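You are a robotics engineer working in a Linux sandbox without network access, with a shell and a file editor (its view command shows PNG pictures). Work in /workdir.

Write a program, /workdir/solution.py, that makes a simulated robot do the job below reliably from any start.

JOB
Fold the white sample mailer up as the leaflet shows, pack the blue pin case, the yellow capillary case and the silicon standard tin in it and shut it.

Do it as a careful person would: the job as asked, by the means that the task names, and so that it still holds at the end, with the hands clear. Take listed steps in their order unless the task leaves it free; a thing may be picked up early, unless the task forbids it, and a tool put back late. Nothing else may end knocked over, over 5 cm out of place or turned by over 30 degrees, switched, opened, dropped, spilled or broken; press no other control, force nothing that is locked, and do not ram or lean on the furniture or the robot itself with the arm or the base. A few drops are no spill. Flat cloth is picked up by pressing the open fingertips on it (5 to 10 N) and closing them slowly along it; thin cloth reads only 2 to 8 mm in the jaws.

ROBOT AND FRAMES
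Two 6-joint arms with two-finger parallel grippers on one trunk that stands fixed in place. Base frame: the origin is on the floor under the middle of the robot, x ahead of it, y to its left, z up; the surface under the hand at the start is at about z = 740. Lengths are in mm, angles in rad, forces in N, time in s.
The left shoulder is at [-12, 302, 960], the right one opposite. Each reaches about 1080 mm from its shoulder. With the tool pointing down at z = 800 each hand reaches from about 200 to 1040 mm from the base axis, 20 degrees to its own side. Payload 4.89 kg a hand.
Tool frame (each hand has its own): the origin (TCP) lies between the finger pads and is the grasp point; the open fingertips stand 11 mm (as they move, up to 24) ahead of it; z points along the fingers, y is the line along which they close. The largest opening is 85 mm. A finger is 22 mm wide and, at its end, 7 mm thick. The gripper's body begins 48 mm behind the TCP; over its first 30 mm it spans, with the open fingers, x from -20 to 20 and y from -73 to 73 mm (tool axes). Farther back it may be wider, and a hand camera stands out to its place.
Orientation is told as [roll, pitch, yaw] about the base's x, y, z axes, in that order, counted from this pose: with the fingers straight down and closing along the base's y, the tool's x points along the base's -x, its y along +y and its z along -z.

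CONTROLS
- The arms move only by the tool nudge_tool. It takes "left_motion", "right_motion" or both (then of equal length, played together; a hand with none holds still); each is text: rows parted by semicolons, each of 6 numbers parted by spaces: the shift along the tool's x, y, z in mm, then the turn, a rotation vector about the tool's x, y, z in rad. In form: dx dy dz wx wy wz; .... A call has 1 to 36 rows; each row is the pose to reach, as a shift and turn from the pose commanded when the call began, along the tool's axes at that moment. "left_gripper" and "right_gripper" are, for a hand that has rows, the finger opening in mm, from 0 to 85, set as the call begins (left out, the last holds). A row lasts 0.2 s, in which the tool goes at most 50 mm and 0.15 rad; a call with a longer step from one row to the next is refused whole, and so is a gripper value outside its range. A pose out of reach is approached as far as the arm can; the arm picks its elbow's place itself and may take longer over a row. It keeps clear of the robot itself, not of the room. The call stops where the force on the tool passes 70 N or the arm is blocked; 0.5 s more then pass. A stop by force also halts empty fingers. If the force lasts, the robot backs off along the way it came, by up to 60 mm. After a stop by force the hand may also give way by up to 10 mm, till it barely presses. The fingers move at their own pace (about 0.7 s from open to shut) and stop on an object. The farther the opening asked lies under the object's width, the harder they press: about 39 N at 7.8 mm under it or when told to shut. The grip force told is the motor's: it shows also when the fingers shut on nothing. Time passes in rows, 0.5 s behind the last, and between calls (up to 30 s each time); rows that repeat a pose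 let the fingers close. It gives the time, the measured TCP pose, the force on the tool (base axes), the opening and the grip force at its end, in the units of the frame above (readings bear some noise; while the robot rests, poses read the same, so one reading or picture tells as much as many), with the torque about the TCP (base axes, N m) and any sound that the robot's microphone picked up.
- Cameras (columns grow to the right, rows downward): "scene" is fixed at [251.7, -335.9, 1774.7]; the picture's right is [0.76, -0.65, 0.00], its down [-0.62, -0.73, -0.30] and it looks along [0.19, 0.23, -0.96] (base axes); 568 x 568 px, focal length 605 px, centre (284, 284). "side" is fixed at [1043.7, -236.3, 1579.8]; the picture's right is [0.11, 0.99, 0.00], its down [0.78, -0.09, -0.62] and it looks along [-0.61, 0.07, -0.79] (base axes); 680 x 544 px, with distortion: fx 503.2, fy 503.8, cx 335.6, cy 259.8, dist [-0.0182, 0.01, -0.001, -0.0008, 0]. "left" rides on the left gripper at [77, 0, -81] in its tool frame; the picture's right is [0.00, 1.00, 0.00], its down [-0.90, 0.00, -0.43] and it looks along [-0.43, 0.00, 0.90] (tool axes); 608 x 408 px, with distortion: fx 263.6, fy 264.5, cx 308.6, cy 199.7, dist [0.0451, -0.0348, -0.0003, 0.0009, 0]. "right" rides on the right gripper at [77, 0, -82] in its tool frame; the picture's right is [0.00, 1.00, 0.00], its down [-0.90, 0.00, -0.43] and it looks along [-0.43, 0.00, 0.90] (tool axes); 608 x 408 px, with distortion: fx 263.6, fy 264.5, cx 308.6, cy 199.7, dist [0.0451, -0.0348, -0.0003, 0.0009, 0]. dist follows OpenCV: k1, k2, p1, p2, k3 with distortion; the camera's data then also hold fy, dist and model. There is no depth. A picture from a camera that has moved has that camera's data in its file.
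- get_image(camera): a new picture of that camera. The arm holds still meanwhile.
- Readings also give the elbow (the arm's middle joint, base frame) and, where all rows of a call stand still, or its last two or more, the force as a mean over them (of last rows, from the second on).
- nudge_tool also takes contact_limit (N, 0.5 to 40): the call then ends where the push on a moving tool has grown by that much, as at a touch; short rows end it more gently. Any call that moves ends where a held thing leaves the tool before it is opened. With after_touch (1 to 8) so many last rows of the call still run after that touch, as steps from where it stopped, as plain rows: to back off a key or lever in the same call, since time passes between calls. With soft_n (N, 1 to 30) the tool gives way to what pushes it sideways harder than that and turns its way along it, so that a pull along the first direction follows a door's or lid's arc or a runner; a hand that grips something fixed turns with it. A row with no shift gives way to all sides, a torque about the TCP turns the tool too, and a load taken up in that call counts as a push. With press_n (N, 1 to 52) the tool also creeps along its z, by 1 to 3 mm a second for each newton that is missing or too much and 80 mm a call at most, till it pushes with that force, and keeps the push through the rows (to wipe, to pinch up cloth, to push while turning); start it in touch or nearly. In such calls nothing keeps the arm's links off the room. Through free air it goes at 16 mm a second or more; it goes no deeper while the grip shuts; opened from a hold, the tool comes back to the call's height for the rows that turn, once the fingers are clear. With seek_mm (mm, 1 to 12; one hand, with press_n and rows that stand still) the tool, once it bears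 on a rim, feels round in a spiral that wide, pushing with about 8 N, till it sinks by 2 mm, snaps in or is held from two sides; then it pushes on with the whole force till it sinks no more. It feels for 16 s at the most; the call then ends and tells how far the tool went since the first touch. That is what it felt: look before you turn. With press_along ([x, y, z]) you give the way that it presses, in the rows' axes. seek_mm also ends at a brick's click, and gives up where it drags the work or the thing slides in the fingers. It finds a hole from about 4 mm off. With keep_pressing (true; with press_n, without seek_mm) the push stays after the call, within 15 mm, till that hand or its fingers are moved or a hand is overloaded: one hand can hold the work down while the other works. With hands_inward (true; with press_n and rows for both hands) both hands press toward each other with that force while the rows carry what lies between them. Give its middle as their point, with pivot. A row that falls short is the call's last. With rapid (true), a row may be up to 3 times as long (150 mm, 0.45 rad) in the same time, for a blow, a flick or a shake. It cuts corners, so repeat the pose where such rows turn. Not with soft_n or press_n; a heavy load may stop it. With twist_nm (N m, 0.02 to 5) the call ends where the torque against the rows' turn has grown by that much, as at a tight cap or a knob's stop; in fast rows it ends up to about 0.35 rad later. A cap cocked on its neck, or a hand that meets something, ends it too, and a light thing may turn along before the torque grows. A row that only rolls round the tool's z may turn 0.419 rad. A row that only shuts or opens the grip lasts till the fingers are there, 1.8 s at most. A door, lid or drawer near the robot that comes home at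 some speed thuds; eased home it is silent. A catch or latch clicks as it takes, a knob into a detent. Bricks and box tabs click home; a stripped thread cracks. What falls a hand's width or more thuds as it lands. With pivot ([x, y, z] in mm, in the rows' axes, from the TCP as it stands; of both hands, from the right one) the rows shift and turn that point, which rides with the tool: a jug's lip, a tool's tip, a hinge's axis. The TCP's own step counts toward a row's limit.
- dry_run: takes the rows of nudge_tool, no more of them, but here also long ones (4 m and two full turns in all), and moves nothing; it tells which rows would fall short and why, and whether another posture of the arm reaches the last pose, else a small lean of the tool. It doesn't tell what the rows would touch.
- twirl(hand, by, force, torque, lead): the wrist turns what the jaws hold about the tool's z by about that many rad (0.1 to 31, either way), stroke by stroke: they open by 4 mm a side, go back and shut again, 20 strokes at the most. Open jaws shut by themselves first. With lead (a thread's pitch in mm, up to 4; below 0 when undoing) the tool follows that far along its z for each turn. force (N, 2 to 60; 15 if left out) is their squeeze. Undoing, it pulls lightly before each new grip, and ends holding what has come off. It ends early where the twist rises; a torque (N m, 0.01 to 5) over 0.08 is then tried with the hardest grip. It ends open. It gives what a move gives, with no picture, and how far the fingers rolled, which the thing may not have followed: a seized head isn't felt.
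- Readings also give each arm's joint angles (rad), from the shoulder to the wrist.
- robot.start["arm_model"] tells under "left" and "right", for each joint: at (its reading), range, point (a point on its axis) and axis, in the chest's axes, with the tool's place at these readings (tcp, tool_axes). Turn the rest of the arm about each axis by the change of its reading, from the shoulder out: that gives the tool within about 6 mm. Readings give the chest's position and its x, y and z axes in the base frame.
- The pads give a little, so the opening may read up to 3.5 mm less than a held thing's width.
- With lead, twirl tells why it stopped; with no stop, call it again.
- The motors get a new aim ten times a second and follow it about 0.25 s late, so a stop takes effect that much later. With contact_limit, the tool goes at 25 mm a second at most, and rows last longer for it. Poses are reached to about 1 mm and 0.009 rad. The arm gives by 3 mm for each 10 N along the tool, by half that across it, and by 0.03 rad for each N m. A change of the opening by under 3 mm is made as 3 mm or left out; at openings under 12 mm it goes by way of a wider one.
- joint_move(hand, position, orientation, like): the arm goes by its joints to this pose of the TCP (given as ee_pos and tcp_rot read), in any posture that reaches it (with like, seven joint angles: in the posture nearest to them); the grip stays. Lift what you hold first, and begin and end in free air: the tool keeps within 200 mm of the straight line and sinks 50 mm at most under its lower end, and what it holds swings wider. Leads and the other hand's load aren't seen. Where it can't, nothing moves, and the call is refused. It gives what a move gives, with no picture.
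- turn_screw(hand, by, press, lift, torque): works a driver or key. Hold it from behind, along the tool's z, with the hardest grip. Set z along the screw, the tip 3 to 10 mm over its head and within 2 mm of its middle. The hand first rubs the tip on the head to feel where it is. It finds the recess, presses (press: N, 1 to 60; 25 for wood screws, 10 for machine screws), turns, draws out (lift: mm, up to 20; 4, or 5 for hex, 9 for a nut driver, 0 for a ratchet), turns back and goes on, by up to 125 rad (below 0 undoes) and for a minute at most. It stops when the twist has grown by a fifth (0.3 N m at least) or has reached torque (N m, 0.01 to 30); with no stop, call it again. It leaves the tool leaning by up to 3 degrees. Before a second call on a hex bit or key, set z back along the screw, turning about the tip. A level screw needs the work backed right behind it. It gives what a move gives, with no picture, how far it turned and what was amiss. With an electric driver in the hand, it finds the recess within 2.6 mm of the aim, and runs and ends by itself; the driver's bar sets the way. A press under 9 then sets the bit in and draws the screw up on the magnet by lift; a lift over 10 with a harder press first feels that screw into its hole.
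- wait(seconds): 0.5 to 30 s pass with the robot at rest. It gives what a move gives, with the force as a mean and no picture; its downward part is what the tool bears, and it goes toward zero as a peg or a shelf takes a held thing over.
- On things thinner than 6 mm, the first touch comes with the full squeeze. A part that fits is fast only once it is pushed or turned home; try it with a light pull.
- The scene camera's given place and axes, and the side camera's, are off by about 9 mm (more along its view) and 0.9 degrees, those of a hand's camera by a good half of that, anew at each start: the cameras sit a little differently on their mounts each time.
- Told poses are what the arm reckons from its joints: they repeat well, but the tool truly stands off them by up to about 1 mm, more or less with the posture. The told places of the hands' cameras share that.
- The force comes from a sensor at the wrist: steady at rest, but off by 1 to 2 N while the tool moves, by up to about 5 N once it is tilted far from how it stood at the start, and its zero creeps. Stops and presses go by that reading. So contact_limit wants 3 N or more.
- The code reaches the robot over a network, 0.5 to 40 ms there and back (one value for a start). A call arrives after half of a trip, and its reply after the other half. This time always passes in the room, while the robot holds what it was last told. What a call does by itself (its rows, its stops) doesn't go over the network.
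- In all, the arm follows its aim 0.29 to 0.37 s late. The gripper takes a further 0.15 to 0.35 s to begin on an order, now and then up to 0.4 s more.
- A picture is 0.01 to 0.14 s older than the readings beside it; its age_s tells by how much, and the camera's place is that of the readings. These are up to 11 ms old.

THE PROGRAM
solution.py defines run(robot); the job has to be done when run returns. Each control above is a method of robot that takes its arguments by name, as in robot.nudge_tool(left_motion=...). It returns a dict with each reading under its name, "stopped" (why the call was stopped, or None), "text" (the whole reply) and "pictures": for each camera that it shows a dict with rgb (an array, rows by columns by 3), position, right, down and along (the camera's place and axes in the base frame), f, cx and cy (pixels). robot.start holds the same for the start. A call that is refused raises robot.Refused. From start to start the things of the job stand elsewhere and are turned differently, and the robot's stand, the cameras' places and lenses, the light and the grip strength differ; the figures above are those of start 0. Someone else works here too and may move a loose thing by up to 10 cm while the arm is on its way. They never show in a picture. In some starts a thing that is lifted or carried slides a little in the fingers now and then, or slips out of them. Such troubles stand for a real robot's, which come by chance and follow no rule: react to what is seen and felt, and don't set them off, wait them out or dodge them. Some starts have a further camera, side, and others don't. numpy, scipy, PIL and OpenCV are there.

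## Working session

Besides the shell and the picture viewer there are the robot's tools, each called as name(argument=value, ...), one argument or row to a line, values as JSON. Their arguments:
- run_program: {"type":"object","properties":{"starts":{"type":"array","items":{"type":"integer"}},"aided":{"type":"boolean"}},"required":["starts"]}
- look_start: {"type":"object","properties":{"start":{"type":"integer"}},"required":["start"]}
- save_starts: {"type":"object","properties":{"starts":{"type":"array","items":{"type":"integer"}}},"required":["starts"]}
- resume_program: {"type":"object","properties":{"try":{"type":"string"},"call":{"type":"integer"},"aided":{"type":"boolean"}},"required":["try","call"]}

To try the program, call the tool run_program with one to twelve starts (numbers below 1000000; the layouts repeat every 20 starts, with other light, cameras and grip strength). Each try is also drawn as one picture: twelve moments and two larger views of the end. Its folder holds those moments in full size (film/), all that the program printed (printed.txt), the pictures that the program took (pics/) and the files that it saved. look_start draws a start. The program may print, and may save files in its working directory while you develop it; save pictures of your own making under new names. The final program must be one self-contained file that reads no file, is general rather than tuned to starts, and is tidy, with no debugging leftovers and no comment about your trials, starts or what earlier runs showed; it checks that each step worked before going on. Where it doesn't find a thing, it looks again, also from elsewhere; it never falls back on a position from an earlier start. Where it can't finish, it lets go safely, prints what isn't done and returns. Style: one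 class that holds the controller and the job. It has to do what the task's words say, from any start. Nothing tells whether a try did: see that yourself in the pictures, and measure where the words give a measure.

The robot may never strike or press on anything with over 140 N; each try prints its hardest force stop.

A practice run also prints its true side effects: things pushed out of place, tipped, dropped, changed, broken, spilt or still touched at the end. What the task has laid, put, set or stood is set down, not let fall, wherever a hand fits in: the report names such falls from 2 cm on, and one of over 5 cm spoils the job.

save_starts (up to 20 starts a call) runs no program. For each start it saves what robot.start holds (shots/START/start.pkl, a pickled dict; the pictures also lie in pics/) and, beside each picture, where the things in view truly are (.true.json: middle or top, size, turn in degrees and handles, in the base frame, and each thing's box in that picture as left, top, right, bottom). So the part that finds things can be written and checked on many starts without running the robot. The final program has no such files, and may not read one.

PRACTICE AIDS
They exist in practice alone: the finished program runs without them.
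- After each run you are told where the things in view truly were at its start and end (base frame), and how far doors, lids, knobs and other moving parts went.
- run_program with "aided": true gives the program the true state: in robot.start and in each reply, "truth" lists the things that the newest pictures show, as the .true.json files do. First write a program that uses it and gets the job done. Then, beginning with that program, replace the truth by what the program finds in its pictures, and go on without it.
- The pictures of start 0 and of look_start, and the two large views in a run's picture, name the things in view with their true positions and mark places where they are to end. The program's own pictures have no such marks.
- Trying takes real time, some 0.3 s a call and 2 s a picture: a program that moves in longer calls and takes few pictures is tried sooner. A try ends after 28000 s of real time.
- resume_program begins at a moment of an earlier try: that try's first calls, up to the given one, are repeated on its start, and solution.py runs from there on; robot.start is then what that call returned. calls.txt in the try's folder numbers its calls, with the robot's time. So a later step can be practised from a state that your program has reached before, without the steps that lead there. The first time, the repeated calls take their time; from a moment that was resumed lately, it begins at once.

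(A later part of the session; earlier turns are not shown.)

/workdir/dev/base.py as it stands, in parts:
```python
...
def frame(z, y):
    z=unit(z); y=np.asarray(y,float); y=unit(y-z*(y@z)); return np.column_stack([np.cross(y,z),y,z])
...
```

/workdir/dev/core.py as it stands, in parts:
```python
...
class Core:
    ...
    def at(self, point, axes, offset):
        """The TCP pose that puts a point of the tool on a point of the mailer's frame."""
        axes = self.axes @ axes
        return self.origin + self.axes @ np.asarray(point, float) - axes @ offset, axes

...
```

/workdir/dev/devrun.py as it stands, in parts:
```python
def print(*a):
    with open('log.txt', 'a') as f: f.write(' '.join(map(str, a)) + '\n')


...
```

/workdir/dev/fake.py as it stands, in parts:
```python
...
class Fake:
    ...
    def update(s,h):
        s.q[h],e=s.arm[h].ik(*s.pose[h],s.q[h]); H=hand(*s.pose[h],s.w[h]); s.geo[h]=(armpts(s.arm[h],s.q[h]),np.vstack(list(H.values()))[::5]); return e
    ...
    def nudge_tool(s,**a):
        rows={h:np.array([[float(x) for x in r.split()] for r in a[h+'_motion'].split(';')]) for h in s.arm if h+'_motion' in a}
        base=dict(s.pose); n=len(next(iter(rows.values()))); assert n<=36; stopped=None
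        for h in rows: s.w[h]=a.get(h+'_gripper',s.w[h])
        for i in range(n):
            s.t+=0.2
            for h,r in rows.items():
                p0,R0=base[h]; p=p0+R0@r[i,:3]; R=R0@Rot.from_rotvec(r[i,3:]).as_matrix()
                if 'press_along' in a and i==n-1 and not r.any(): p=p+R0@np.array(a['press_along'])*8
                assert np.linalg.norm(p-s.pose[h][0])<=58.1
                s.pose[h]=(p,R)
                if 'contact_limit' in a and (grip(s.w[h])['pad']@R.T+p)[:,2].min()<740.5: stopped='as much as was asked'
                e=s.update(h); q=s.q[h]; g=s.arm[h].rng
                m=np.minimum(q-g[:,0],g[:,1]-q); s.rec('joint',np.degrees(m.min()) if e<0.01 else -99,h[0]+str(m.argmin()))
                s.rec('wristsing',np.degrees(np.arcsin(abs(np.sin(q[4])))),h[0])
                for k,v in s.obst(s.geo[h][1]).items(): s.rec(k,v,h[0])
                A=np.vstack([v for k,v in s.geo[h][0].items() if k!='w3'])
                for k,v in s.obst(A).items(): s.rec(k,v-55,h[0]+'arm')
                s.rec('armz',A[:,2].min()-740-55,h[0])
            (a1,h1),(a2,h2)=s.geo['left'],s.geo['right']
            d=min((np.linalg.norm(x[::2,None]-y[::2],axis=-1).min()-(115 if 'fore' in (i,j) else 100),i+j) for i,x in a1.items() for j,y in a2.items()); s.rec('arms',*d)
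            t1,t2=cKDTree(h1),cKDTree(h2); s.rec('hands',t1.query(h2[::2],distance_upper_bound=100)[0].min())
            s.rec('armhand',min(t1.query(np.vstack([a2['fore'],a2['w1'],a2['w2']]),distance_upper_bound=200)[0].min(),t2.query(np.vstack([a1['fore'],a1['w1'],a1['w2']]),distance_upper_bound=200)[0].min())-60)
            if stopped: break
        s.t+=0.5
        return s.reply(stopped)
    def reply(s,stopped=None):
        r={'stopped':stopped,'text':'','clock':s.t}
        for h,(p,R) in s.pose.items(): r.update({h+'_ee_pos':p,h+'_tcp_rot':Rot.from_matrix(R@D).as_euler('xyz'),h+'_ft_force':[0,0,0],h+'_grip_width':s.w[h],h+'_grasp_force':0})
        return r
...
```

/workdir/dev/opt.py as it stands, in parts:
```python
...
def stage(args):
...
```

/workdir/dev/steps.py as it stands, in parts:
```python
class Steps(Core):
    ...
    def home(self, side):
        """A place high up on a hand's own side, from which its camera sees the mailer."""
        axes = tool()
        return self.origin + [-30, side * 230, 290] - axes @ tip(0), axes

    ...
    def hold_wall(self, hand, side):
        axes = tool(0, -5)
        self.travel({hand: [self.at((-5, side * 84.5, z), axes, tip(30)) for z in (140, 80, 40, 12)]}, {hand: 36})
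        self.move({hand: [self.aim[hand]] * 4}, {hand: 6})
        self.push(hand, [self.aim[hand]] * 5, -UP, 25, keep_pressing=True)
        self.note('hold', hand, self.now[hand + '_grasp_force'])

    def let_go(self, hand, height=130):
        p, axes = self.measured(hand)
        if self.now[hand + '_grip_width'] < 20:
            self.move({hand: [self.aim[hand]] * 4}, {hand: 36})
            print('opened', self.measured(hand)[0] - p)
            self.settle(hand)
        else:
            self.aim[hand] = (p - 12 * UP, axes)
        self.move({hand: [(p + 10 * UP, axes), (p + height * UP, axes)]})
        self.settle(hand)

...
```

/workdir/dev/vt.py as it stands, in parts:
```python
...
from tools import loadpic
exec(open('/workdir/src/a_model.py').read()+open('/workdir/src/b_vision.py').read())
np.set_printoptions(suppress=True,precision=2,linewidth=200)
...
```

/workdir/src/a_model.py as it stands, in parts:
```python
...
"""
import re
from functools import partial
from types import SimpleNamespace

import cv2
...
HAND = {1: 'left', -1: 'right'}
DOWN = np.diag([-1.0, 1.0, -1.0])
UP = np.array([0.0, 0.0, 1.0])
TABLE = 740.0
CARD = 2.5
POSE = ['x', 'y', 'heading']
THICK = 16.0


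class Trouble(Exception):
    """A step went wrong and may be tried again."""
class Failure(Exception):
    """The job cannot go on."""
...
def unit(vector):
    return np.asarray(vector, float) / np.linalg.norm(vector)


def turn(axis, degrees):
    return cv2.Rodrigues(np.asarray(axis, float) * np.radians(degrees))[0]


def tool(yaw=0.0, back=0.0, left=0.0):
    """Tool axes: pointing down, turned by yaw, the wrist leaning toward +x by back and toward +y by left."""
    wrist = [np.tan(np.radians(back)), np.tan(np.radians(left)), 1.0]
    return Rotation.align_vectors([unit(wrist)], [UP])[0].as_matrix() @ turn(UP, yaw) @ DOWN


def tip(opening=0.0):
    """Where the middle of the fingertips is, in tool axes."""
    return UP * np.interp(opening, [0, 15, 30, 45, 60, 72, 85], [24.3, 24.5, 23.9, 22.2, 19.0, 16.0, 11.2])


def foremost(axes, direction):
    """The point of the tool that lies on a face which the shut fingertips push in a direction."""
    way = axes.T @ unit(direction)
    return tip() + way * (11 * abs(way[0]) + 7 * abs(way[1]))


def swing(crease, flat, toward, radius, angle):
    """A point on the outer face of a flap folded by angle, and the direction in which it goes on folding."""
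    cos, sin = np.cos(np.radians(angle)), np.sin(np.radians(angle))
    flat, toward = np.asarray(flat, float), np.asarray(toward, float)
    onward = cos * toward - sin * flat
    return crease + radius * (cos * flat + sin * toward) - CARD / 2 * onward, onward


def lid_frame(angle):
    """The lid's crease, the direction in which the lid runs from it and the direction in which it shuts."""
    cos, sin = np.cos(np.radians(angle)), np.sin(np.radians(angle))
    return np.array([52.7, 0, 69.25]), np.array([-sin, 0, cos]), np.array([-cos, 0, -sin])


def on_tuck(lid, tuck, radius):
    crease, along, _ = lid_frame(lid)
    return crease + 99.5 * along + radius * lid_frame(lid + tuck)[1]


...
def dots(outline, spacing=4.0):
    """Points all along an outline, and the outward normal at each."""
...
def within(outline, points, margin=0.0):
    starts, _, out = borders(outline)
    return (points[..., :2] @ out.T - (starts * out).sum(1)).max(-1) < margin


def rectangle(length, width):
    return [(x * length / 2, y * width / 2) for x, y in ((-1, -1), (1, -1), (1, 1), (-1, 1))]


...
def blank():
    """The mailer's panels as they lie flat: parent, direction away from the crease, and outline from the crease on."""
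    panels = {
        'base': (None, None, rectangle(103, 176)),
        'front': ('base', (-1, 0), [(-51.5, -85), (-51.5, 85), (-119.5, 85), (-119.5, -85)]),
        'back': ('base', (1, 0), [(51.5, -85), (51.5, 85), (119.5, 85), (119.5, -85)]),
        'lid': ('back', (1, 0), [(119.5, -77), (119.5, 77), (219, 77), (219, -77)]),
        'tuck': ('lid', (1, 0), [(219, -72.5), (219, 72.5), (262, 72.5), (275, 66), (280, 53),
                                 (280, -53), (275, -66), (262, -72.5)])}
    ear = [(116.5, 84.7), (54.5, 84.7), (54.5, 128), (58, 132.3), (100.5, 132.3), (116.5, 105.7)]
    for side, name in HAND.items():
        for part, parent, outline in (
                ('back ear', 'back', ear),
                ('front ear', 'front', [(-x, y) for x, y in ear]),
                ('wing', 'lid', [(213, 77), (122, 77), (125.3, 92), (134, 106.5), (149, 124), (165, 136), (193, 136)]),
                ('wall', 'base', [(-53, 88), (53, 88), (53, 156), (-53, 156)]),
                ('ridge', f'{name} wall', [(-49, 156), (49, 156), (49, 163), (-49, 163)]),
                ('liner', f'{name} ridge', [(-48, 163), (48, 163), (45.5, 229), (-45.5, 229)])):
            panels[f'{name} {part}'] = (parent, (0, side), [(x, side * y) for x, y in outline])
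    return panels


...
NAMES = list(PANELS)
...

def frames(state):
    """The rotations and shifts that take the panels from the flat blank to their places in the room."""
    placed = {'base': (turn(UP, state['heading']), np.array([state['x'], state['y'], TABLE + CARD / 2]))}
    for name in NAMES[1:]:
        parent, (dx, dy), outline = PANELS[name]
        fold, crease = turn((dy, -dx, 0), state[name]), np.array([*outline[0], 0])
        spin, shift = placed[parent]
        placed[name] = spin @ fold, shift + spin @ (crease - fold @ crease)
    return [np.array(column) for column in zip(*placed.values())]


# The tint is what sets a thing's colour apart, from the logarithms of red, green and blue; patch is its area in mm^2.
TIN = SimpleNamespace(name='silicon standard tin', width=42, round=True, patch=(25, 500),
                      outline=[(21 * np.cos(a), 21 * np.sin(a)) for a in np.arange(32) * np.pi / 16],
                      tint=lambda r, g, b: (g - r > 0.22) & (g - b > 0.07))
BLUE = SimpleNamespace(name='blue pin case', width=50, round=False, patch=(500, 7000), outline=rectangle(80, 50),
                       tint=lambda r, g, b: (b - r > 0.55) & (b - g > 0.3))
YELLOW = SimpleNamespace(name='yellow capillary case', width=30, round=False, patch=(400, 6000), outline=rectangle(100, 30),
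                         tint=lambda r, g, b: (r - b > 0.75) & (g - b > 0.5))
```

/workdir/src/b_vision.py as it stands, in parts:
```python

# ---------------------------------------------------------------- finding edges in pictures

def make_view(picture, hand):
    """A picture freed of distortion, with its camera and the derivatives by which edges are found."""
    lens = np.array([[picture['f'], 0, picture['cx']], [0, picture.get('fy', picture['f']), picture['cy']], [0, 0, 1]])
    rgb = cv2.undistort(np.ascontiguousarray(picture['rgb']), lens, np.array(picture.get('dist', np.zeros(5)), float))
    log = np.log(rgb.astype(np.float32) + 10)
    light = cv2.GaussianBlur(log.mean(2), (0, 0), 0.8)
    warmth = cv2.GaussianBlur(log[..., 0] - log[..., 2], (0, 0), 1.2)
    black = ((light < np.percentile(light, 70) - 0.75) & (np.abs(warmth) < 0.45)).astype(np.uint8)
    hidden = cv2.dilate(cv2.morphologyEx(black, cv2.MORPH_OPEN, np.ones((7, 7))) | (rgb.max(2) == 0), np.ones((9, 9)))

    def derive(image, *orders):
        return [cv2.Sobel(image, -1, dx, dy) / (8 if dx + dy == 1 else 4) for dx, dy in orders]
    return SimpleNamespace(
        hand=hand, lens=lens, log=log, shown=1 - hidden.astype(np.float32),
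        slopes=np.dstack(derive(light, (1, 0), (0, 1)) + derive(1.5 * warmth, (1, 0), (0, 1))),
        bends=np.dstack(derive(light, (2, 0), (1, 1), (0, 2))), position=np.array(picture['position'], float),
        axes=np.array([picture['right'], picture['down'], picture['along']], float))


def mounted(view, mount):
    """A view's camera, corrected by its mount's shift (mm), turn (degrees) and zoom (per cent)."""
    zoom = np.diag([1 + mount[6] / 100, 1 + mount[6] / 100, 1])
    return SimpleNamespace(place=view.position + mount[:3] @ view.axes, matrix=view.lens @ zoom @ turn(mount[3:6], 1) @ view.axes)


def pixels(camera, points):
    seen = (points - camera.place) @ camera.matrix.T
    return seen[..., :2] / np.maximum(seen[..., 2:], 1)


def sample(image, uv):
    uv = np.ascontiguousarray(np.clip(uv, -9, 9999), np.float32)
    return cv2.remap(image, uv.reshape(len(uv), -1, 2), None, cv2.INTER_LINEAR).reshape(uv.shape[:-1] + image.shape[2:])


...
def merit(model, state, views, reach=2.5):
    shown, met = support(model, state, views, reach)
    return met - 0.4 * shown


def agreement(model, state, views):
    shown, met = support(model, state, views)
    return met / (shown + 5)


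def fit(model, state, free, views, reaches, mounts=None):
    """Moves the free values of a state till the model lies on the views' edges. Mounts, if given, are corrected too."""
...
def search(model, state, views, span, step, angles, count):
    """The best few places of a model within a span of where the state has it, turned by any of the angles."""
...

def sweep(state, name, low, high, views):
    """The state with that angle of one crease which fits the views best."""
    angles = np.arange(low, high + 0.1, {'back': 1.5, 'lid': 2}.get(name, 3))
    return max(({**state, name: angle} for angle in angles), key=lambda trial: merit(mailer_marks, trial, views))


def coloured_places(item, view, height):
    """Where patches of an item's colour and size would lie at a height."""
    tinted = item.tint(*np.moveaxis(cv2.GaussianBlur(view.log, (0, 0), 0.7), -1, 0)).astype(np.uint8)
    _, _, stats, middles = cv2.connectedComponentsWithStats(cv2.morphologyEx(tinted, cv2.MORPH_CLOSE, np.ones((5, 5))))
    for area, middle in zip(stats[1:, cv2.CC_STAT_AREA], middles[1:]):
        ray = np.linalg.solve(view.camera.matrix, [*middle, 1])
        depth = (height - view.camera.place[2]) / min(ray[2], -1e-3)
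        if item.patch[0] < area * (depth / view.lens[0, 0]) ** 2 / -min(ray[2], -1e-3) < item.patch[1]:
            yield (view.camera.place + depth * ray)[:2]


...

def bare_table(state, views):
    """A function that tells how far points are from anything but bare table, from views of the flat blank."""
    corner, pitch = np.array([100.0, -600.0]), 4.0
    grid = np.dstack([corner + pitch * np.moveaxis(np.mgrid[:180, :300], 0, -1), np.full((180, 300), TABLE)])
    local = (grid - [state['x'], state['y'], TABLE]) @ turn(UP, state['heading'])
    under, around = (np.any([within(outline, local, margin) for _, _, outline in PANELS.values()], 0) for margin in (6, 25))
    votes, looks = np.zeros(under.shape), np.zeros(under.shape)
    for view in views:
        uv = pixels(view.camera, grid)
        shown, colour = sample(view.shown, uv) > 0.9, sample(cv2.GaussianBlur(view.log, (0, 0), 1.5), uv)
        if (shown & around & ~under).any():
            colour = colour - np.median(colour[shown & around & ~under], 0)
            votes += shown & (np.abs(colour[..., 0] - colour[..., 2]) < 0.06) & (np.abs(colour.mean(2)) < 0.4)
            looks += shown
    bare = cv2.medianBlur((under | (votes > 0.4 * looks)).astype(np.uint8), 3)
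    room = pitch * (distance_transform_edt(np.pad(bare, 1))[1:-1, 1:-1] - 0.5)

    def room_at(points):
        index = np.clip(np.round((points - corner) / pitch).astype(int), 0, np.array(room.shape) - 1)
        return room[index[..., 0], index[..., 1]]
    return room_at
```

```bash
cd /workdir; python3 - <<'E'
p='src/a_model.py'; s=open(p).read()
s=s.replace("from functools import partial\n","from functools import partial\nfrom itertools import product\n")
s=s.replace('''def swing(crease''','''def between(start, poses, step):
    """The rows that lead from a pose through others, no longer than step each."""
    rows = []
    for (place, axes), (end, end_axes) in zip([start] + poses, poses):
        spin = Rotation.from_matrix(axes.T @ end_axes).as_rotvec()
        count = max(1, int(np.ceil(max(np.linalg.norm(end - place) / step, np.linalg.norm(spin) / 0.14))))
        rows += [(place + (end - place) * share, axes @ Rotation.from_rotvec(spin * share).as_matrix())
                 for share in np.arange(1, count + 1) / count]
    return rows


def motion_text(start, rows):
    place, axes = start
    return '; '.join(' '.join(f'{value:.4f}' for value in (*(end - place) @ axes, *Rotation.from_matrix(axes.T @ end_axes).as_rotvec()))
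                     for end, end_axes in rows)


def swing(crease''')
s=s.replace('''def frames(state):''','''def shapes(crease):
    """The angles that a crease may have. A side wall may also be curled in several ways."""
    *side, kind = crease.split()
    if kind == 'wall':
        curls = [{f'{side[0]} ridge': ridge, f'{side[0]} liner': liner} for ridge, liner in ((0, 0), (55, 0), (55, 45), (94, 85.5))]
        return [{crease: angle, **curl} for curl in curls for angle in np.arange(0, 91, 3.0)]
    low, high, step = {'front': (0, 100, 3), 'back': (0, 100, 1.5), 'lid': (-45, 92, 2)}.get(kind, (-15, 125, 3))
    return [{crease: angle} for angle in np.arange(low, high, float(step))]


def frames(state):''')
s=s.replace("# The tint is what sets a thing's colour apart, from the logarithms of red, green and blue; patch is its area in mm^2.",
 "# The tint is what sets a thing's colour apart, from the logarithms of red, green and blue against white; patch is its area.")
s=s.replace("(g - r > 0.22) & (g - b > 0.07)","(g - r > 0.2) & (g - b > 0.1)")
s=s.replace("(b - r > 0.55) & (b - g > 0.3)","(b - r > 0.5) & (b - g > 0.28)")
s=s.replace("(r - b > 0.75) & (g - b > 0.5))","(r - b > 0.5) & (g - b > 0.38) & (g > -1.1))")
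open(p,'w').write(s)

p='src/b_vision.py'; s=open(p).read()
s=s.replace('''    log = np.log(rgb.astype(np.float32) + 10)
''','''    log = np.log(rgb.astype(np.float32) + 10)
    log -= np.median(log[log.mean(2) >= np.median(log.mean(2))], 0)
''')
s=s.replace(s[s.index('def sweep('):s.index('def coloured_places')],'')
old=s[s.index('def coloured_places'):s.index('def bare_table')]
new='''def coloured_places(item, view):
    """Where on the table patches of an item's colour and size lie."""
    tinted = item.tint(*np.moveaxis(cv2.GaussianBlur(view.log, (0, 0), 0.7), -1, 0)).astype(np.uint8)
    _, _, stats, middles = cv2.connectedComponentsWithStats(cv2.morphologyEx(tinted, cv2.MORPH_CLOSE, np.ones((5, 5))))
    for area, middle in zip(stats[1:, cv2.CC_STAT_AREA], middles[1:]):
        ray = np.linalg.solve(view.camera.matrix, [*middle, 1])
        fall = max(-ray[2], 1e-3)
        depth = (view.camera.place[2] - ITEM_TOP) / fall
        x, y, _ = view.camera.place + depth * ray
        if item.patch[0] < area * (depth / view.lens[0, 0]) ** 2 / fall < item.patch[1] and 200 < x < 850 and abs(y) < 700:
            yield x, y


def has_colour(item, state, view):
    """Whether a view shows an item's colour on its top."""
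    grid = np.stack(np.meshgrid(np.arange(-49, 50, 2), np.arange(-25, 26, 2), [0]), -1).reshape(-1, 3)
    points = grid[within(item.outline, grid, -1)] @ turn(UP, state['heading']).T + [state['x'], state['y'], state['top']]
    return item.tint(*sample(view.log, pixels(view.camera, points)).T).mean() > (0.02 if item.round else 0.25)


def find_item(item, views):
    """The item as the best of the views shows it, or None."""
    model, angles = partial(item_marks, item), [0] if item.round else np.arange(-90, 90, 5)
    free, found = ['x', 'y', 'top'] + ['heading'] * (not item.round), []
    for view in views:
        for x, y in coloured_places(item, view):
            for trial in search(model, {'x': x, 'y': y, 'top': ITEM_TOP, 'heading': 0}, [view], 27, 3, angles, 4):
                trial = fit(model, trial, free, [view], (4, 3, 2))
                if agreement(model, trial, [view]) > (0.6 if item.round else 0.73) and has_colour(item, trial, view):
                    found.append((merit(model, trial, [view], 1.5), trial))
    return max(found, key=lambda pair: pair[0])[1] if found else None


'''
s=s.replace(old,new); open(p,'w').write(s)
p='src/a_model.py'; s=open(p).read()
s=s.replace("THICK = 16.0\n","THICK = 16.0\nITEM_TOP = TABLE + 1.5 * THICK\n"); open(p,'w').write(s)
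E
cat > src/c_job.py <<'E'


# ---------------------------------------------------------------- the fingertips' paths: point, tool axes, point of the tool

def front_wall_path(side, angles):
    crease = np.array([-51.5, side * 40, CARD / 2])
    for angle in angles:
        lean = np.interp(angle, [100, 146], [22, 28])
        axes = tool(0, -lean)
        if angle + lean < 90:
            point = swing(crease, (-1, 0, 0), UP, 68, angle)[0] + 13 * axes[:, 2]
        else:
            point = swing(crease, (-1, 0, 0), UP, 55, angle)[0]
        yield point, axes, tip() + [-11, 0, 0]


def back_wall_path(side, angles):
    """The fingertip swings the back wall over by the lid's wing, and ends on the wall itself."""
    for angle in angles:
        axes = tool(side * np.interp(angle, [30, 60], [19, 0]), np.interp(angle, [65, 100, 120, 146], [22, 15, 25, 15]),
                    side * np.interp(angle, [10, 55, 120, 135], [0, 25, 25, 10]))
        crease = np.array([51.5, side * np.interp(angle, [30, 60, 120, 126, 136], [104, 98, 98, 65, 30]), CARD / 2])
        radius = np.interp(angle, [4, 25, 60, 95, 120, 126, 136], [144, 134, 128, 124, 116, 106, 57])
        yield swing(crease, (1, 0, 0), UP, radius, angle)[0], axes, tip() + [11, 0, 0]


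def ear_path(side, end, angles):
    """end is -1 for the front wall's ear and 1 for the back wall's."""
    rise, inward = turn((0, end, 0), 5) @ UP, turn((0, end, 0), -85) @ UP
    crease = np.array([end * 51.5, side * 84.7, CARD / 2]) + 14 * rise
    for angle in angles:
        if end > 0:
            axes = tool(side * np.interp(angle, [45, 120], [-90, 0]), np.interp(angle, [-30, 0, 25, 50, 90, 160], [18, 12, -4, -16, -14, -18]),
                        side * np.interp(angle, [50, 90, 130, 160], [37, 27, 15, 8]))
            radius = np.interp(angle, [30, 90], [40, 33])
        else:
            axes = tool(0, np.interp(angle, [0, 60, 120], [-15, -10, 5]), side * np.interp(angle, [0, 60], [0, 12]))
            radius = np.interp(angle, [40, 80, 130, 168], [35, 31, 31, 35])
        point, onward = swing(crease, (0, side, 0), inward, radius, angle)
        yield point, axes, foremost(axes, onward)


def wing_path(side, angles):
    """The path allows for the lid, which gives way as its wing is pushed."""
    for angle in angles:
        crease, along, inward = lid_frame(np.interp(angle, [0, 30, 60, 90, 120, 165], [-10, -3, -5, -14, -26, -38]))
        axes = tool(0, np.interp(angle, [0, 45, 90, 165], [15, 10, 5, 0]), side * np.interp(angle, [0, 45, 90, 130, 165], [15, 25, 28, 12, 0]))
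        point, onward = swing(crease + 48 * along + [0, side * 77, 0], (0, side, 0), inward, 46, angle)
        yield point, axes, foremost(axes, onward)


class MailerPacker:
    """Moves the hands, keeps track of the mailer and takes the job's steps in their order."""

    def __init__(self, robot):
        self.robot = robot
        self.now = dict(robot.start)
        self.aim = {side: self.measured(side) for side in HAND}
        self.mounts = {side: np.zeros(7) for side in HAND}
        self.state = {**dict(zip(POSE, WORKING_PLACE)), **dict.fromkeys(NAMES[1:], 0.0)}
        self.free = NAMES[1:]
        self.room_at = None
        self.place = None
        self.carrier = None
        self.clicked = False

    # ---- moving the hands

    @property
    def origin(self):
        return np.array([self.state['x'], self.state['y'], TABLE])

    @property
    def axes(self):
        return turn(UP, self.state['heading'])

    def reading(self, side, name):
        return np.array(self.now[f'{HAND[side]}_{name}'], float)

    def measured(self, side):
        return self.reading(side, 'ee_pos'), Rotation.from_euler('xyz', self.reading(side, 'tcp_rot')).as_matrix() @ DOWN

    def at(self, point, axes, offset=tip()):
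        """The TCP pose that puts a point of the tool on a point of the mailer's frame."""
        return self.origin + self.axes @ (np.asarray(point, float) - axes @ offset), self.axes @ axes

    def where(self, side, offset):
        """Where a point of the tool is in the mailer's frame."""
        place, axes = self.measured(side)
        return (place + axes @ offset - self.origin) @ self.axes

    def shifted(self, side, by):
        place, axes = self.aim[side]
        return place + self.axes @ np.asarray(by, float), axes

    def settle(self, *sides):
        self.aim.update({side: self.measured(side) for side in sides})

    def drive(self, paths, opening=None, step=40.0, **options):
        """Takes each hand through its poses. Returns whether a touch, if one was asked for, ended the move."""
        rows = {side: between(self.aim[side], poses, step) for side, poses in paths.items()}
        count = max(map(len, rows.values()))
        rows = {side: poses + poses[-1:] * (count - len(poses)) for side, poses in rows.items()}
        for first in range(0, count, 36):
            call = {f'{HAND[side]}_gripper': float(opening) for side in rows if opening is not None}
            call.update({f'{HAND[side]}_motion': motion_text(self.aim[side], poses[first:first + 36]) for side, poses in rows.items()})
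            self.now.update(self.robot.nudge_tool(**call, **options))
            self.aim.update({side: poses[first:first + 36][-1] for side, poses in rows.items()})
            self.clicked |= 'click' in self.now['text']
            stopped = self.now['stopped']
            if stopped or 'press_n' in options:
                self.settle(*rows)
            if stopped and 'left the tool' in stopped and not self.carrier:
                passed = first + int(re.search(r'row (\d+)|$', stopped)[1] or 1) - 1
                return self.drive({side: poses[passed:] for side, poses in rows.items()}, opening, step, **options)
            if stopped and 'as was asked' not in stopped:
                raise Trouble(stopped)
            if stopped:
                return True
        return False

    def move(self, side, poses, opening=None, step=40.0, **options):
        return self.drive({side: poses}, opening, step, **options)

    def travel(self, side, poses, opening=None, step=40.0):
        """A move that ends at rest in free air."""
        self.move(side, poses + poses[-1:], opening, step)
        self.settle(side)
        if np.linalg.norm(self.aim[side][0] - poses[-1][0]) > 15:
            raise Trouble(f'the {HAND[side]} hand did not get to its place')

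    def follow(self, side, path):
        self.move(side, [self.at(*pose) for pose in path], step=25)

    def push(self, side, poses, direction, newtons, **options):
        along = self.axes @ unit(direction) @ self.aim[side][1]
        self.move(side, poses, press_n=newtons, press_along=along.tolist(), **options)

    def grip(self, side, opening):
        """Sets the fingers, and returns the opening at which they stop."""
        self.move(side, [self.aim[side]] * 4, opening)
        return self.reading(side, 'grip_width')

    def wait(self, seconds):
        self.now.update(self.robot.wait(seconds=seconds))

    def park(self, *sides, x=-30, y=230):
        """Takes hands high up on their own sides, from where their cameras see the mailer."""
        paths = {}
        for side in sides:
            (place, axes), end = self.aim[side], self.origin + [x, side * y, 314]
            paths[side] = [(np.array([*(0.8 * place + 0.2 * end)[:2], max(place[2], TABLE + 220)]), axes), (end, DOWN), (end, DOWN)]
        self.drive(paths, 15)
        self.settle(*sides)

    def let_go(self, side):
        if self.reading(side, 'grip_width') < 20:
            self.grip(side, 36)
        self.move(side, [self.shifted(side, height * UP) for height in (20, 150)])
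        self.settle(side)

    def withdraw(self):
        """Sets down what is being carried and draws both hands back from the work."""
        self.settle(*HAND)
        if self.carrier:
            side, self.carrier = self.carrier, None
            if self.reading(side, 'grasp_force') > 5:
                self.move(side, [self.shifted(side, (TABLE + 26 - self.aim[side][0][2]) * UP)], step=5, contact_limit=4)
                self.grip(side, self.reading(side, 'grip_width') + 10)
        for side in HAND:
            place, axes = self.aim[side]
            if place[2] < TABLE + 280:
                if 1 < self.reading(side, 'grip_width') < 20:
                    self.grip(side, 30)
                back = place - 50 * axes[:, 2]
                self.move(side, [(back, axes), (np.array([*back[:2], max(back[2], TABLE + 200)]), axes)], step=20)
                self.settle(side)

    # ---- looking

    def look(self, side):
        """A view from a hand's camera, without the part that the other wrist hides."""
        view = make_view(self.robot.get_image(camera=HAND[side])['pictures'][HAND[side]], side)
        view.camera = mounted(view, self.mounts[side])
        place, axes = self.measured(-side)
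        for centre in place - np.outer(np.arange(120, 331, 15), axes[:, 2]):
            depth = (centre - view.camera.place) @ view.axes[2]
            if depth > 60:
                cv2.circle(view.shown, pixels(view.camera, centre).astype(int).tolist(), int(view.lens[0, 0] * 55 / depth), 0, -1)
        return view

    def outlooks(self):
        """The views of both hands, from one pair of places after another."""
        for x, y in ((-30, 230), (50, 330), (-70, 380), (30, 150)):
            self.park(*HAND, x=x, y=y)
            yield [self.look(side) for side in HAND]

    def survey(self):
        """Finds the flat blank, calibrates the cameras on it and notes where the table is bare."""
        for views in self.outlooks():
            state = search(mailer_marks, self.state, views, 240, 8, np.arange(-90, 91, 3.0), 1)[0]
            mounts = {side: np.zeros(7) for side in HAND}
            state = fit(mailer_marks, state, POSE, views, (12, 8, 5, 3), mounts)
            if agreement(mailer_marks, state, views) < 0.55:
                continue
            self.state, self.mounts = state, mounts
            for side in HAND:
                for x, y, z, yaw, back in ((20, 130, 250, -90, 0), (60, 70, 240, 0, 20), (0, 0, 270, 80, 0), (-60, 90, 200, -20, -15)):
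                    axes = tool(side * yaw, back)
                    self.travel(side, [(self.origin + self.axes @ [60, 0, 0] + [x, side * y, z] - axes @ tip(), axes)], 85)
                    views.append(self.look(side))
                self.park(side)
            self.state = fit(mailer_marks, state, POSE, views, (12, 8, 5, 3, 2), self.mounts)
            if min(agreement(mailer_marks, self.state, [view]) for view in views) > 0.55:
                self.room_at = bare_table(self.state, views)
                return
        raise Failure('the flat mailer was not found')

    @staticmethod
    def estimate(state, views, creases, free):
        """The mailer near a state as the views show it. The creases may have any angle, the free ones a slightly different one."""
        state = fit(mailer_marks, state, POSE, views, (8, 5))
        for crease in creases:
            state = max(({**state, **shape} for shape in shapes(crease)), key=lambda trial: merit(mailer_marks, trial, views))
        return fit(mailer_marks, state, POSE + list(free), views, (4, 3, 2))

    def observe(self, creases=()):
        """Takes the hands out of the way and measures the mailer, wherever it now is."""
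        for views in self.outlooks():
            trials = [self.estimate(self.state, views, creases, self.free)]
            if agreement(mailer_marks, trials[0], views) < 0.58:
                trials += [self.estimate(trial, views, creases, self.free)
                           for trial in search(mailer_marks, self.state, views, 132, 6, np.arange(-45, 46, 3.0), 3)]
            best = max(trials, key=lambda trial: merit(mailer_marks, trial, views))
            if agreement(mailer_marks, best, views) > 0.48:
                self.state = best
                return
        raise Failure('the mailer was not found again')

    def glance(self, side, *creases):
        """Checks with one hand's camera that the mailer is still where it was, and corrects its place."""
        views = [self.look(side)]
        state = self.estimate(self.state, views, creases, creases)
        if agreement(mailer_marks, state, views) < 0.38:
            raise Trouble('the mailer is not where it was')
        self.state = state

    # ---- holding the mailer and raising its flaps

    def press_down(self, side, offset, level, newtons):
        self.push(side, [self.aim[side]] * 7, -UP, newtons, keep_pressing=True)
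        if self.reading(side, 'ft_force')[2] < newtons / 2 or abs(self.where(side, offset)[2] - level) > 7:
            raise Trouble(f'the {HAND[side]} hand does not bear on the mailer')

    def hold(self, side, x, y, axes, opening=85):
        """Presses the card on the table with the open fingertips."""
        self.travel(side, [self.at((x, y, 170), axes, tip(opening))], opening)
        self.glance(side)
        self.travel(side, [self.at((x, y, z), axes, tip(opening)) for z in (170, CARD + 11)])
        self.press_down(side, tip(opening), CARD + 2, 40)

    def hold_wall(self, side):
        """Takes a finished side wall between the fingers and presses it on the table."""
        axes = tool(0, -5)
        self.travel(side, [self.at((-5, side * 84.5, 150), axes, tip(30))], 36)
        self.glance(side)
        self.travel(side, [self.at((-5, side * 84.5, z), axes, tip(30)) for z in (140, 80, 40, 12)])
        if not 6.5 < self.grip(side, 6) < 14:
            raise Trouble('the side wall is not between the fingers')
        self.push(side, [self.aim[side]] * 5, -UP, 25, keep_pressing=True)

    def hold_ridge(self, side):
        """Presses on top of a finished side wall, leaning away from the lid's wings."""
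        axes, offset = tool(side * -90, 0, side * 28), tip(58) + [-5, 0, 0]
        self.travel(side, [self.at((-12, side * 125, 170), axes, offset)], 58)
        self.glance(side)
        self.travel(side, [self.at((-12, side * 88.5, z), axes, offset) for z in (100, 76)])
        self.press_down(side, offset, 68, 28)

    def meet_edge(self, side, edge, axes, corner, facing, newtons, rows):
        """Sets a shut fingertip on the table beside a point of a flap's edge, and presses it against that edge."""
        start = edge - 6.5 * facing
        self.travel(side, [self.at((*start[:2], z), axes, corner) for z in (60, 5)], 0)
        if not self.move(side, [self.at((*start[:2], -6), axes, corner)], step=2, contact_limit=4):
            raise Trouble('the fingertip did not meet the table')
        self.push(side, [self.aim[side]] * rows, facing - 0.15 * UP, newtons)
        if (self.where(side, corner) - edge) @ facing > 7:
            raise Trouble("the fingertip missed the flap's edge")

    def raise_by_end(self, side, crease, flat, radius, last):
        """Lifts a flap that lies flat, by the friction of a fingertip pressed against its far edge."""
        flat = np.array(flat, float)
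        self.meet_edge(side, crease + radius * flat, tool(), foremost(tool(), -flat), -flat, 15, 9)
        stages = last * np.array([0, 0.15, 0.4, 0.7, 1])
        for low, high in zip(stages, stages[1:]):
            arc = [swing(crease, flat, UP, radius, angle)[0] for angle in np.linspace(low, high, 2 + int(radius * np.radians(high - low) / 3.5))]
            outward = swing(0, flat, UP, 1, (low + high) / 2 - 90)[1]
            self.push(side, [self.shifted(side, point - arc[0]) for point in arc[1:]], -outward, 15)
        self.travel(side, [self.shifted(side, 12 * UP + away * flat) for away in (0, 55)])

    def raise_by_side(self, side, crease, flat, radius, axes, facing, newtons, last):
        """Lifts a flap that lies flat, by the friction of a fingertip pressed against its side edge."""
        flat, facing = np.array(flat, float), np.array(facing, float)
        corner = foremost(axes, facing) + foremost(axes, -flat) - tip()
        self.meet_edge(side, crease + radius * flat, axes, corner, facing, newtons, 18)
        for low, high, rows in ((0, 12, 10), (12, last, 26), (last, 0.55 * last, 10)):
            arc = [swing(crease, flat, UP, radius, angle)[0] for angle in np.linspace(low, high, rows + 1)]
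            self.push(side, [self.shifted(side, point - arc[0]) for point in arc[1:]], facing, newtons)
        self.travel(side, [self.shifted(side, -20 * facing)], step=5)

    # ---- the long walls

    def fold_front_wall(self):
        heading = self.state['heading']
        side = 1 if (heading > 0) == (abs(heading) < 38) else -1
        self.hold(-side, 28, side * 10, tool(0, 30))
        self.travel(side, [self.at((-135, side * 50, 130), tool())], 0)
        self.glance(side)
        if self.state['front'] < 18:
            self.raise_by_end(side, np.array([-51.5, side * 40, CARD / 2]), (-1, 0, 0), 68, 66)
            self.state['front'] = 30
            self.glance(side, 'front')
        if self.state['front'] < 18:
            raise Trouble('the front wall did not come up')
        path = list(front_wall_path(side, np.linspace(21, 146, 18)))
        self.travel(side, [self.at(path[0][0] + [-12, 0, z], *path[0][1:]) for z in (40, 0)])
        self.follow(side, path)
        self.wait(8)
        self.follow(side, front_wall_path(side, np.linspace(130, 65, 6)))
        self.park(side)
        self.let_go(-side)

    def fold_back_wall(self):
        side = 1 if self.state['heading'] > 25 else -1
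        path = list(back_wall_path(side, np.linspace(28, 146, 25)))
        if self.state['back'] < 32:
            axes = tool(side * -90)
            self.hold(-side, -10, -side * 18, tool(0, -12))
            self.travel(side, [self.at((235, side * 110, 150), axes)], 0)
            self.glance(side)
            if self.state['back'] > 2:
                self.flatten_lid(side, axes)
            self.raise_by_side(side, np.array([51.5, side * 72, CARD / 2]), (1, 0, 0), 180, axes, (0, -side, 0), 6.5, 100)
            self.travel(side, [self.shifted(side, (40, side * 90, 20))])
            self.let_go(-side)
            self.state['back'] = 48
            self.glance(-side, 'back')
        if self.state['back'] < 32:
            raise Trouble('the back wall did not come up')
        self.travel(side, [self.at(path[0][0] + shift, *path[0][1:]) for shift in ([35, side * 20, 70], [25, 0, 0])], 0)
        self.hold(-side, 0, -side * 195, tool(side * 60), 60)
        self.glance(side)
        self.follow(side, path)
        self.wait(8)
        self.follow(side, back_wall_path(side, np.linspace(140, 70, 12)))
        self.travel(side, [self.shifted(side, (0, side * 90, 30))])
        self.let_go(-side)

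    def flatten_lid(self, side, axes):
        """Presses a lid that has only half come up flat again, so that its edge can be met anew."""
        self.move(side, [self.at((200, side * 55, z), axes) for z in (150, 15)], step=20)
        self.move(side, [self.at((200, side * 55, 0), axes)], step=3, contact_limit=10)
        self.wait(4)
        self.travel(side, [self.at((x, side * y, 100), axes) for x, y in ((200, 55), (235, 110))])
        self.glance(side, 'back')

    # ---- the place where both hands reach all of the mailer

    def choose_place(self):
        """The pose nearest to the best one to which the mailer can slide over bare table, with room round it."""
        here = np.array([self.state[name] for name in POSE])
        bar, behind = dots(rectangle(120, 486), 12)[0], dots(rectangle(130, 200), 12)[0] + [120, 0, 0]

        def room(points, pose):
            return self.room_at((points @ turn(UP, pose[2]).T)[:, :2] + pose[:2]).min()

        def cost(pose):
            on_the_way = min(room(bar, here + (pose - here) * share) for share in np.linspace(0.2, 1, 9))
            return (np.linalg.norm((pose - WORKING_PLACE) / [40, 40, 6]) + max(0, 4 - on_the_way)
                    + max(0, 20 - room(bar, pose)) / 5 + max(0, 15 - room(behind, pose)) / 5)
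        return min(np.array(list(product(range(400, 471, 10), range(-50, 51, 10), range(-8, 9, 4))), float), key=cost)

    def in_place(self):
        return self.place is None or (np.abs([self.state[name] for name in POSE] - self.place) < [25, 30, 9]).all()

    def slide(self):
        """Pinches the front wall and slides the mailer to its place."""
        side, wall = 1 if self.state['y'] + self.place[1] > 0 else -1, self.state['front']
        axes, point = tool(side * -90, wall - 90), swing(np.array([-52.75, side * 32, CARD / 2]), (-1, 0, 0), UP, 38, wall)[0]
        self.travel(side, [self.at(point + [-10, 0, 130], axes)], 36)
        self.glance(side)
        self.travel(side, [self.at(point - back * axes[:, 2], axes) for back in (70, 0)], step=20)
        self.grip(side, 0)
        here, poses = np.array([self.state[name] for name in POSE]), []
        for pose in np.linspace(here, self.place, 16):
            self.state.update(zip(POSE, pose))
            poses.append(self.at(point, axes))
        self.move(side, poses, step=12)
        self.let_go(side)
        self.observe()

    # ---- the ears and the side walls

    def fold_ears(self, side):
        self.hold(-side, -4, -side * 75, tool(0, -8))
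        for end, name in ((1, f'{HAND[side]} back ear'), (-1, f'{HAND[side]} front ear')):
            if self.state[name] >= EAR[0]:
                continue
            self.glance(side)
            path = list(ear_path(side, end, np.linspace(-30, 160 if end > 0 else 165, 16)))
            above = ([45, side * 25, 160], [20, side * 10, 50]) if end > 0 else ([-15, side * 10, 130], [-10, side * 5, 40])
            self.travel(side, [self.at(path[0][0] + shift, *path[0][1:]) for shift in (*above, 0)], 0)
            self.follow(side, path[1:])
            self.wait(2)
            self.follow(side, path[-3:6:-2])
            self.travel(side, [self.shifted(side, (-10 * (end > 0), side * 15, 30)), self.shifted(side, (-30 * (end > 0), side * 40, 110)),
                               self.at((-50, side * 150, 150), tool())])
            self.state[name] = 83
        self.let_go(-side)

    def set_long_walls(self):
        """Pushes the long walls upright again, since the work on their ears has drawn them outward."""
        self.hold(-1, -4, -75, tool(0, -8))
        self.glance(1)
        axes = tool(0, -10, 10)
        way = ((-100, 130), (-90, 55), (-70, 55), (-50.5, 55), (-50.5, 55), (-70, 55), (-85, 55), (-90, 130))
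        self.travel(1, [self.at((x, 65, z), axes, foremost(axes, (1, 0, 0))) for x, z in way], 0)
        axes = tool(0, 0, 12)
        way = ((-20, 175, 170), (120, 175, 170), (120, 122, 125), (85, 122, 125), (47, 122, 125), (47, 122, 125), (85, 122, 125), (100, 175, 160))
        self.travel(1, [self.at(point, axes, foremost(axes, (-1, 0, 0))) for point in way])
        self.let_go(-1)

    def fold_side_wall(self, side):
        """Raises a side wall, rolls its liner over the ears and presses the liner's tab into its slot."""
        wall = f'{HAND[side]} wall'
        if self.state[wall] < 20:
            self.hold(-side, -8, 0, tool(0, -8))
            self.travel(side, [self.at((-60, side * 215, 150), tool())], 0)
            self.glance(side)
            self.raise_by_side(side, np.array([-46, side * 88, CARD / 2]), (0, side, 0), 122, tool(), (1, 0, 0), 5.5, 78)
            self.travel(side, [self.shifted(side, (-5, side * 30, 40))])
            self.let_go(-side)
            self.state[wall] = 30
            self.glance(side, wall)
        if self.state[wall] < 20:
            raise Trouble('the side wall did not come up')
        if self.state[f'{HAND[-side]} wall'] > 80:
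            self.hold_wall(-side)
        else:
            self.hold(-side, -8, -side * 75, tool(0, -8))
        self.glance(side)
        self.clicked = False
        self.crease_ridge(side)
        self.roll_liner(side)
        self.press_ridge(side)
        self.let_go(-side)

    def crease_ridge(self, side):
        """Pushes the side wall upright and bends it over the top of the ears, so that it folds there first."""
        way = [(88 + radius * np.cos(angle), radius * np.sin(angle), 20)
               for radius, angle in zip((130, 115, 98, 90, 88), np.radians((20, 35, 50, 62, 74)))]
        way += [(98, 87, 20), (90, 87, 16), (80, 85, 10), (73, 78, 4), (71, 70, 0), (71, 63, 0), (71, 59, 0)]
        poses = [self.at((0, side * y, z), tool(0, 0, side * lean)) for y, z, lean in way]
        self.travel(side, [self.at((0, side * 240, z), tool(0, 0, side * 20)) for z in (130, 45)], 0)
        self.move(side, poses[:6], step=14)
        self.move(side, poses[6:], step=5)
        self.move(side, poses[-2:2:-1], step=10)
        self.travel(side, [self.shifted(side, (0, side * 10, 40))])

    def roll_liner(self, side):
        """The inner finger folds the liner down and draws it against the ears, while the outer one backs the wall."""
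        def pad(y, z, opening=34, lean=0):
            return self.at((0, side * y, z), tool(0, 0, side * lean), tip(opening) + [0, -side * opening / 2, 0])
        axes, lead = tool(0, 0, side * 15), tip(45) + [0, -side * 29.5, 0]
        self.travel(side, [self.at((0, side * 155, z), axes, lead) for z in (125, 75)], 45)
        way = ((150, 75), (125, 82), (100, 85), (78, 81), (62, 73), (56, 64))
        self.move(side, [self.at((0, side * y, z), axes, lead) for y, z in way], step=8)
        self.move(side, [pad(62, 48, 37, 8)] * 3, 37, step=5)
        self.move(side, [pad(58, 34), pad(57, 16)], 34, step=5)
        self.move(side, [pad(y, z) for y, z in ((66, 17), (74, 19), (81, 21), (87, 21), (87, 21), (87, 12))], step=2)
        self.move(side, [pad(80, 12), pad(72, 14)], step=2)
        self.travel(side, [pad(70, 95)])

    def press_ridge(self, side):
        self.travel(side, [self.at((0, side * 84, z), tool()) for z in (95, 92, 89, 86, 82)], 0)
        self.move(side, [self.at((0, side * 84, 64), tool())], step=3)
        self.travel(side, [self.at((0, side * 84, z), tool()) for z in (75, 140)])

    def fix(self, angles):
        """Notes the angles of creases that are now locked in place."""
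        self.state.update(angles)
        self.free = [name for name in self.free if name not in angles]

    # ---- packing

    def open_lid(self):
        """Bends the lid back, out of the hands' way."""
        self.hold_ridge(-1)
        self.glance(1)
        poses = []
        for angle in np.linspace(8, -54, 12):
            crease, along, inward = lid_frame(angle)
            poses.append(self.at(crease + 146 * along + [0, 42, 0] + inward * CARD / 2, tool(), tip() + [-11, 0, 0]))
        self.travel(1, [self.at((-20, 70, 215), tool()), poses[0]], 0)
        self.move(1, poses, step=15)
        self.move(1, poses[-2:3:-1], step=15)
        self.travel(1, [self.shifted(1, (-10, 0, 50))])
        self.let_go(-1)

    def find(self, item):
        for views in self.outlooks():
            found = find_item(item, views)
            if found:
                return found
        raise Trouble(f'the {item.name} was not found')

    def pick_up(self, side, item, found, berth):
        """Comes down on an item in stages, looking each time, and lifts it so that it suits its berth."""
        yaw, opening = side * berth.yaw, item.width + 20
        for height in (110, 30, 30, 30):
            turned = 0 if item.round else (found['heading'] - self.state['heading'] - yaw + 90) % 180 - 90
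            axes = turn(UP, self.state['heading'] + turned) @ tool(yaw, berth.lean)
            grasp = (np.array([found['x'], found['y'], found['top'] - berth.depth]) - axes @ tip(item.width)
                     + berth.ahead * unit(axes[:, 0] * [1, 1, 0]))
            if np.linalg.norm(grasp + 30 * UP - self.aim[side][0]) < 5:
                break
            self.travel(side, [(np.array([*grasp[:2], max(grasp[2] + height, self.aim[side][0][2] - 80)]), axes), (grasp + height * UP, axes)], opening)
            found = find_item(item, [self.look(side)])
            if not found:
                raise Trouble(f'the {item.name} is not where it was')
        self.move(side, [(grasp + 20 * UP, axes), (grasp, axes)], step=5, contact_limit=6)
        if self.measured(side)[0][2] > grasp[2] + 5 or abs(self.grip(side, item.width - 5) - item.width) > 4:
            self.grip(side, opening)
            raise Trouble(f'the {item.name} is not between the fingers')
        self.carrier = side
        self.travel(side, [(grasp + height * UP, axes) for height in (10, 130)], step=25)

    def pack(self, item, berth):
        found = self.find(item)
        side = 1 if found['y'] > self.state['y'] else -1
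        self.pick_up(side, item, found, berth)
        axes, offset = tool(side * berth.yaw, berth.lean), tip(item.width)
        point = np.array(berth.middle) + (THICK - berth.depth) * UP + berth.ahead * unit(axes[:, 0] * [1, 1, 0])
        self.travel(side, [self.at(place, axes, offset) for place in ((-40, side * 200, 135), point * [1, 1, 0] + [-20, 0, 135])], step=30)
        self.glance(side)
        self.travel(side, [self.at(point + shift, axes, offset) for shift in ([-12, 0, 90], [0, 0, 70], [0, 0, 18])], step=20)
        if self.reading(side, 'grasp_force') < 5:
            raise Trouble(f'the {item.name} has slipped from the fingers')
        self.move(side, [self.at(point - 4 * UP, axes, offset)], step=3, contact_limit=3.5)
        self.carrier = None
        self.grip(side, item.width + 6)
        self.travel(side, [self.at(point + height * UP, axes, offset) for height in (12, 24, 70)], step=20)
        if item.round:
            self.push_aside(side, berth)
        self.travel(side, [self.shifted(side, (-20, 0, 70))])

    def push_aside(self, side, berth):
        """Pushes the tin toward the left wall, where open fingers would not fit, to make room for the blue case."""
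        axes, (x, y, _) = tool(0, berth.lean), berth.middle
        self.travel(side, [self.at((x, y - 42, z), axes) for z in (70, 65, 60, 55, 7)], 0)
        self.move(side, [self.at((x, 12, 7), axes)], step=8)
        self.travel(side, [self.at((x, 4, z), axes) for z in (9, 70)])

    def is_packed(self, item):
        """Looks into the box: the item has to lie there clear of the ways of the lid's wings and tuck."""
        for side in HAND:
            self.travel(side, [self.at((20, side * 10, 170), tool())], 15)
            found = find_item(item, [self.look(side)])
            self.park(side)
            if found:
                rim = dots(item.outline)[0] @ turn(UP, found['heading']).T + [found['x'], found['y'], 0]
                return within(rectangle(94, 146), (rim - self.origin) @ self.axes - [5, 0, 0]).all()
        return False

    # ---- shutting

    def fold_wing(self, side):
        self.hold_ridge(-side)
        self.glance(side)
        path = list(wing_path(side, np.linspace(0, 156, 12)))
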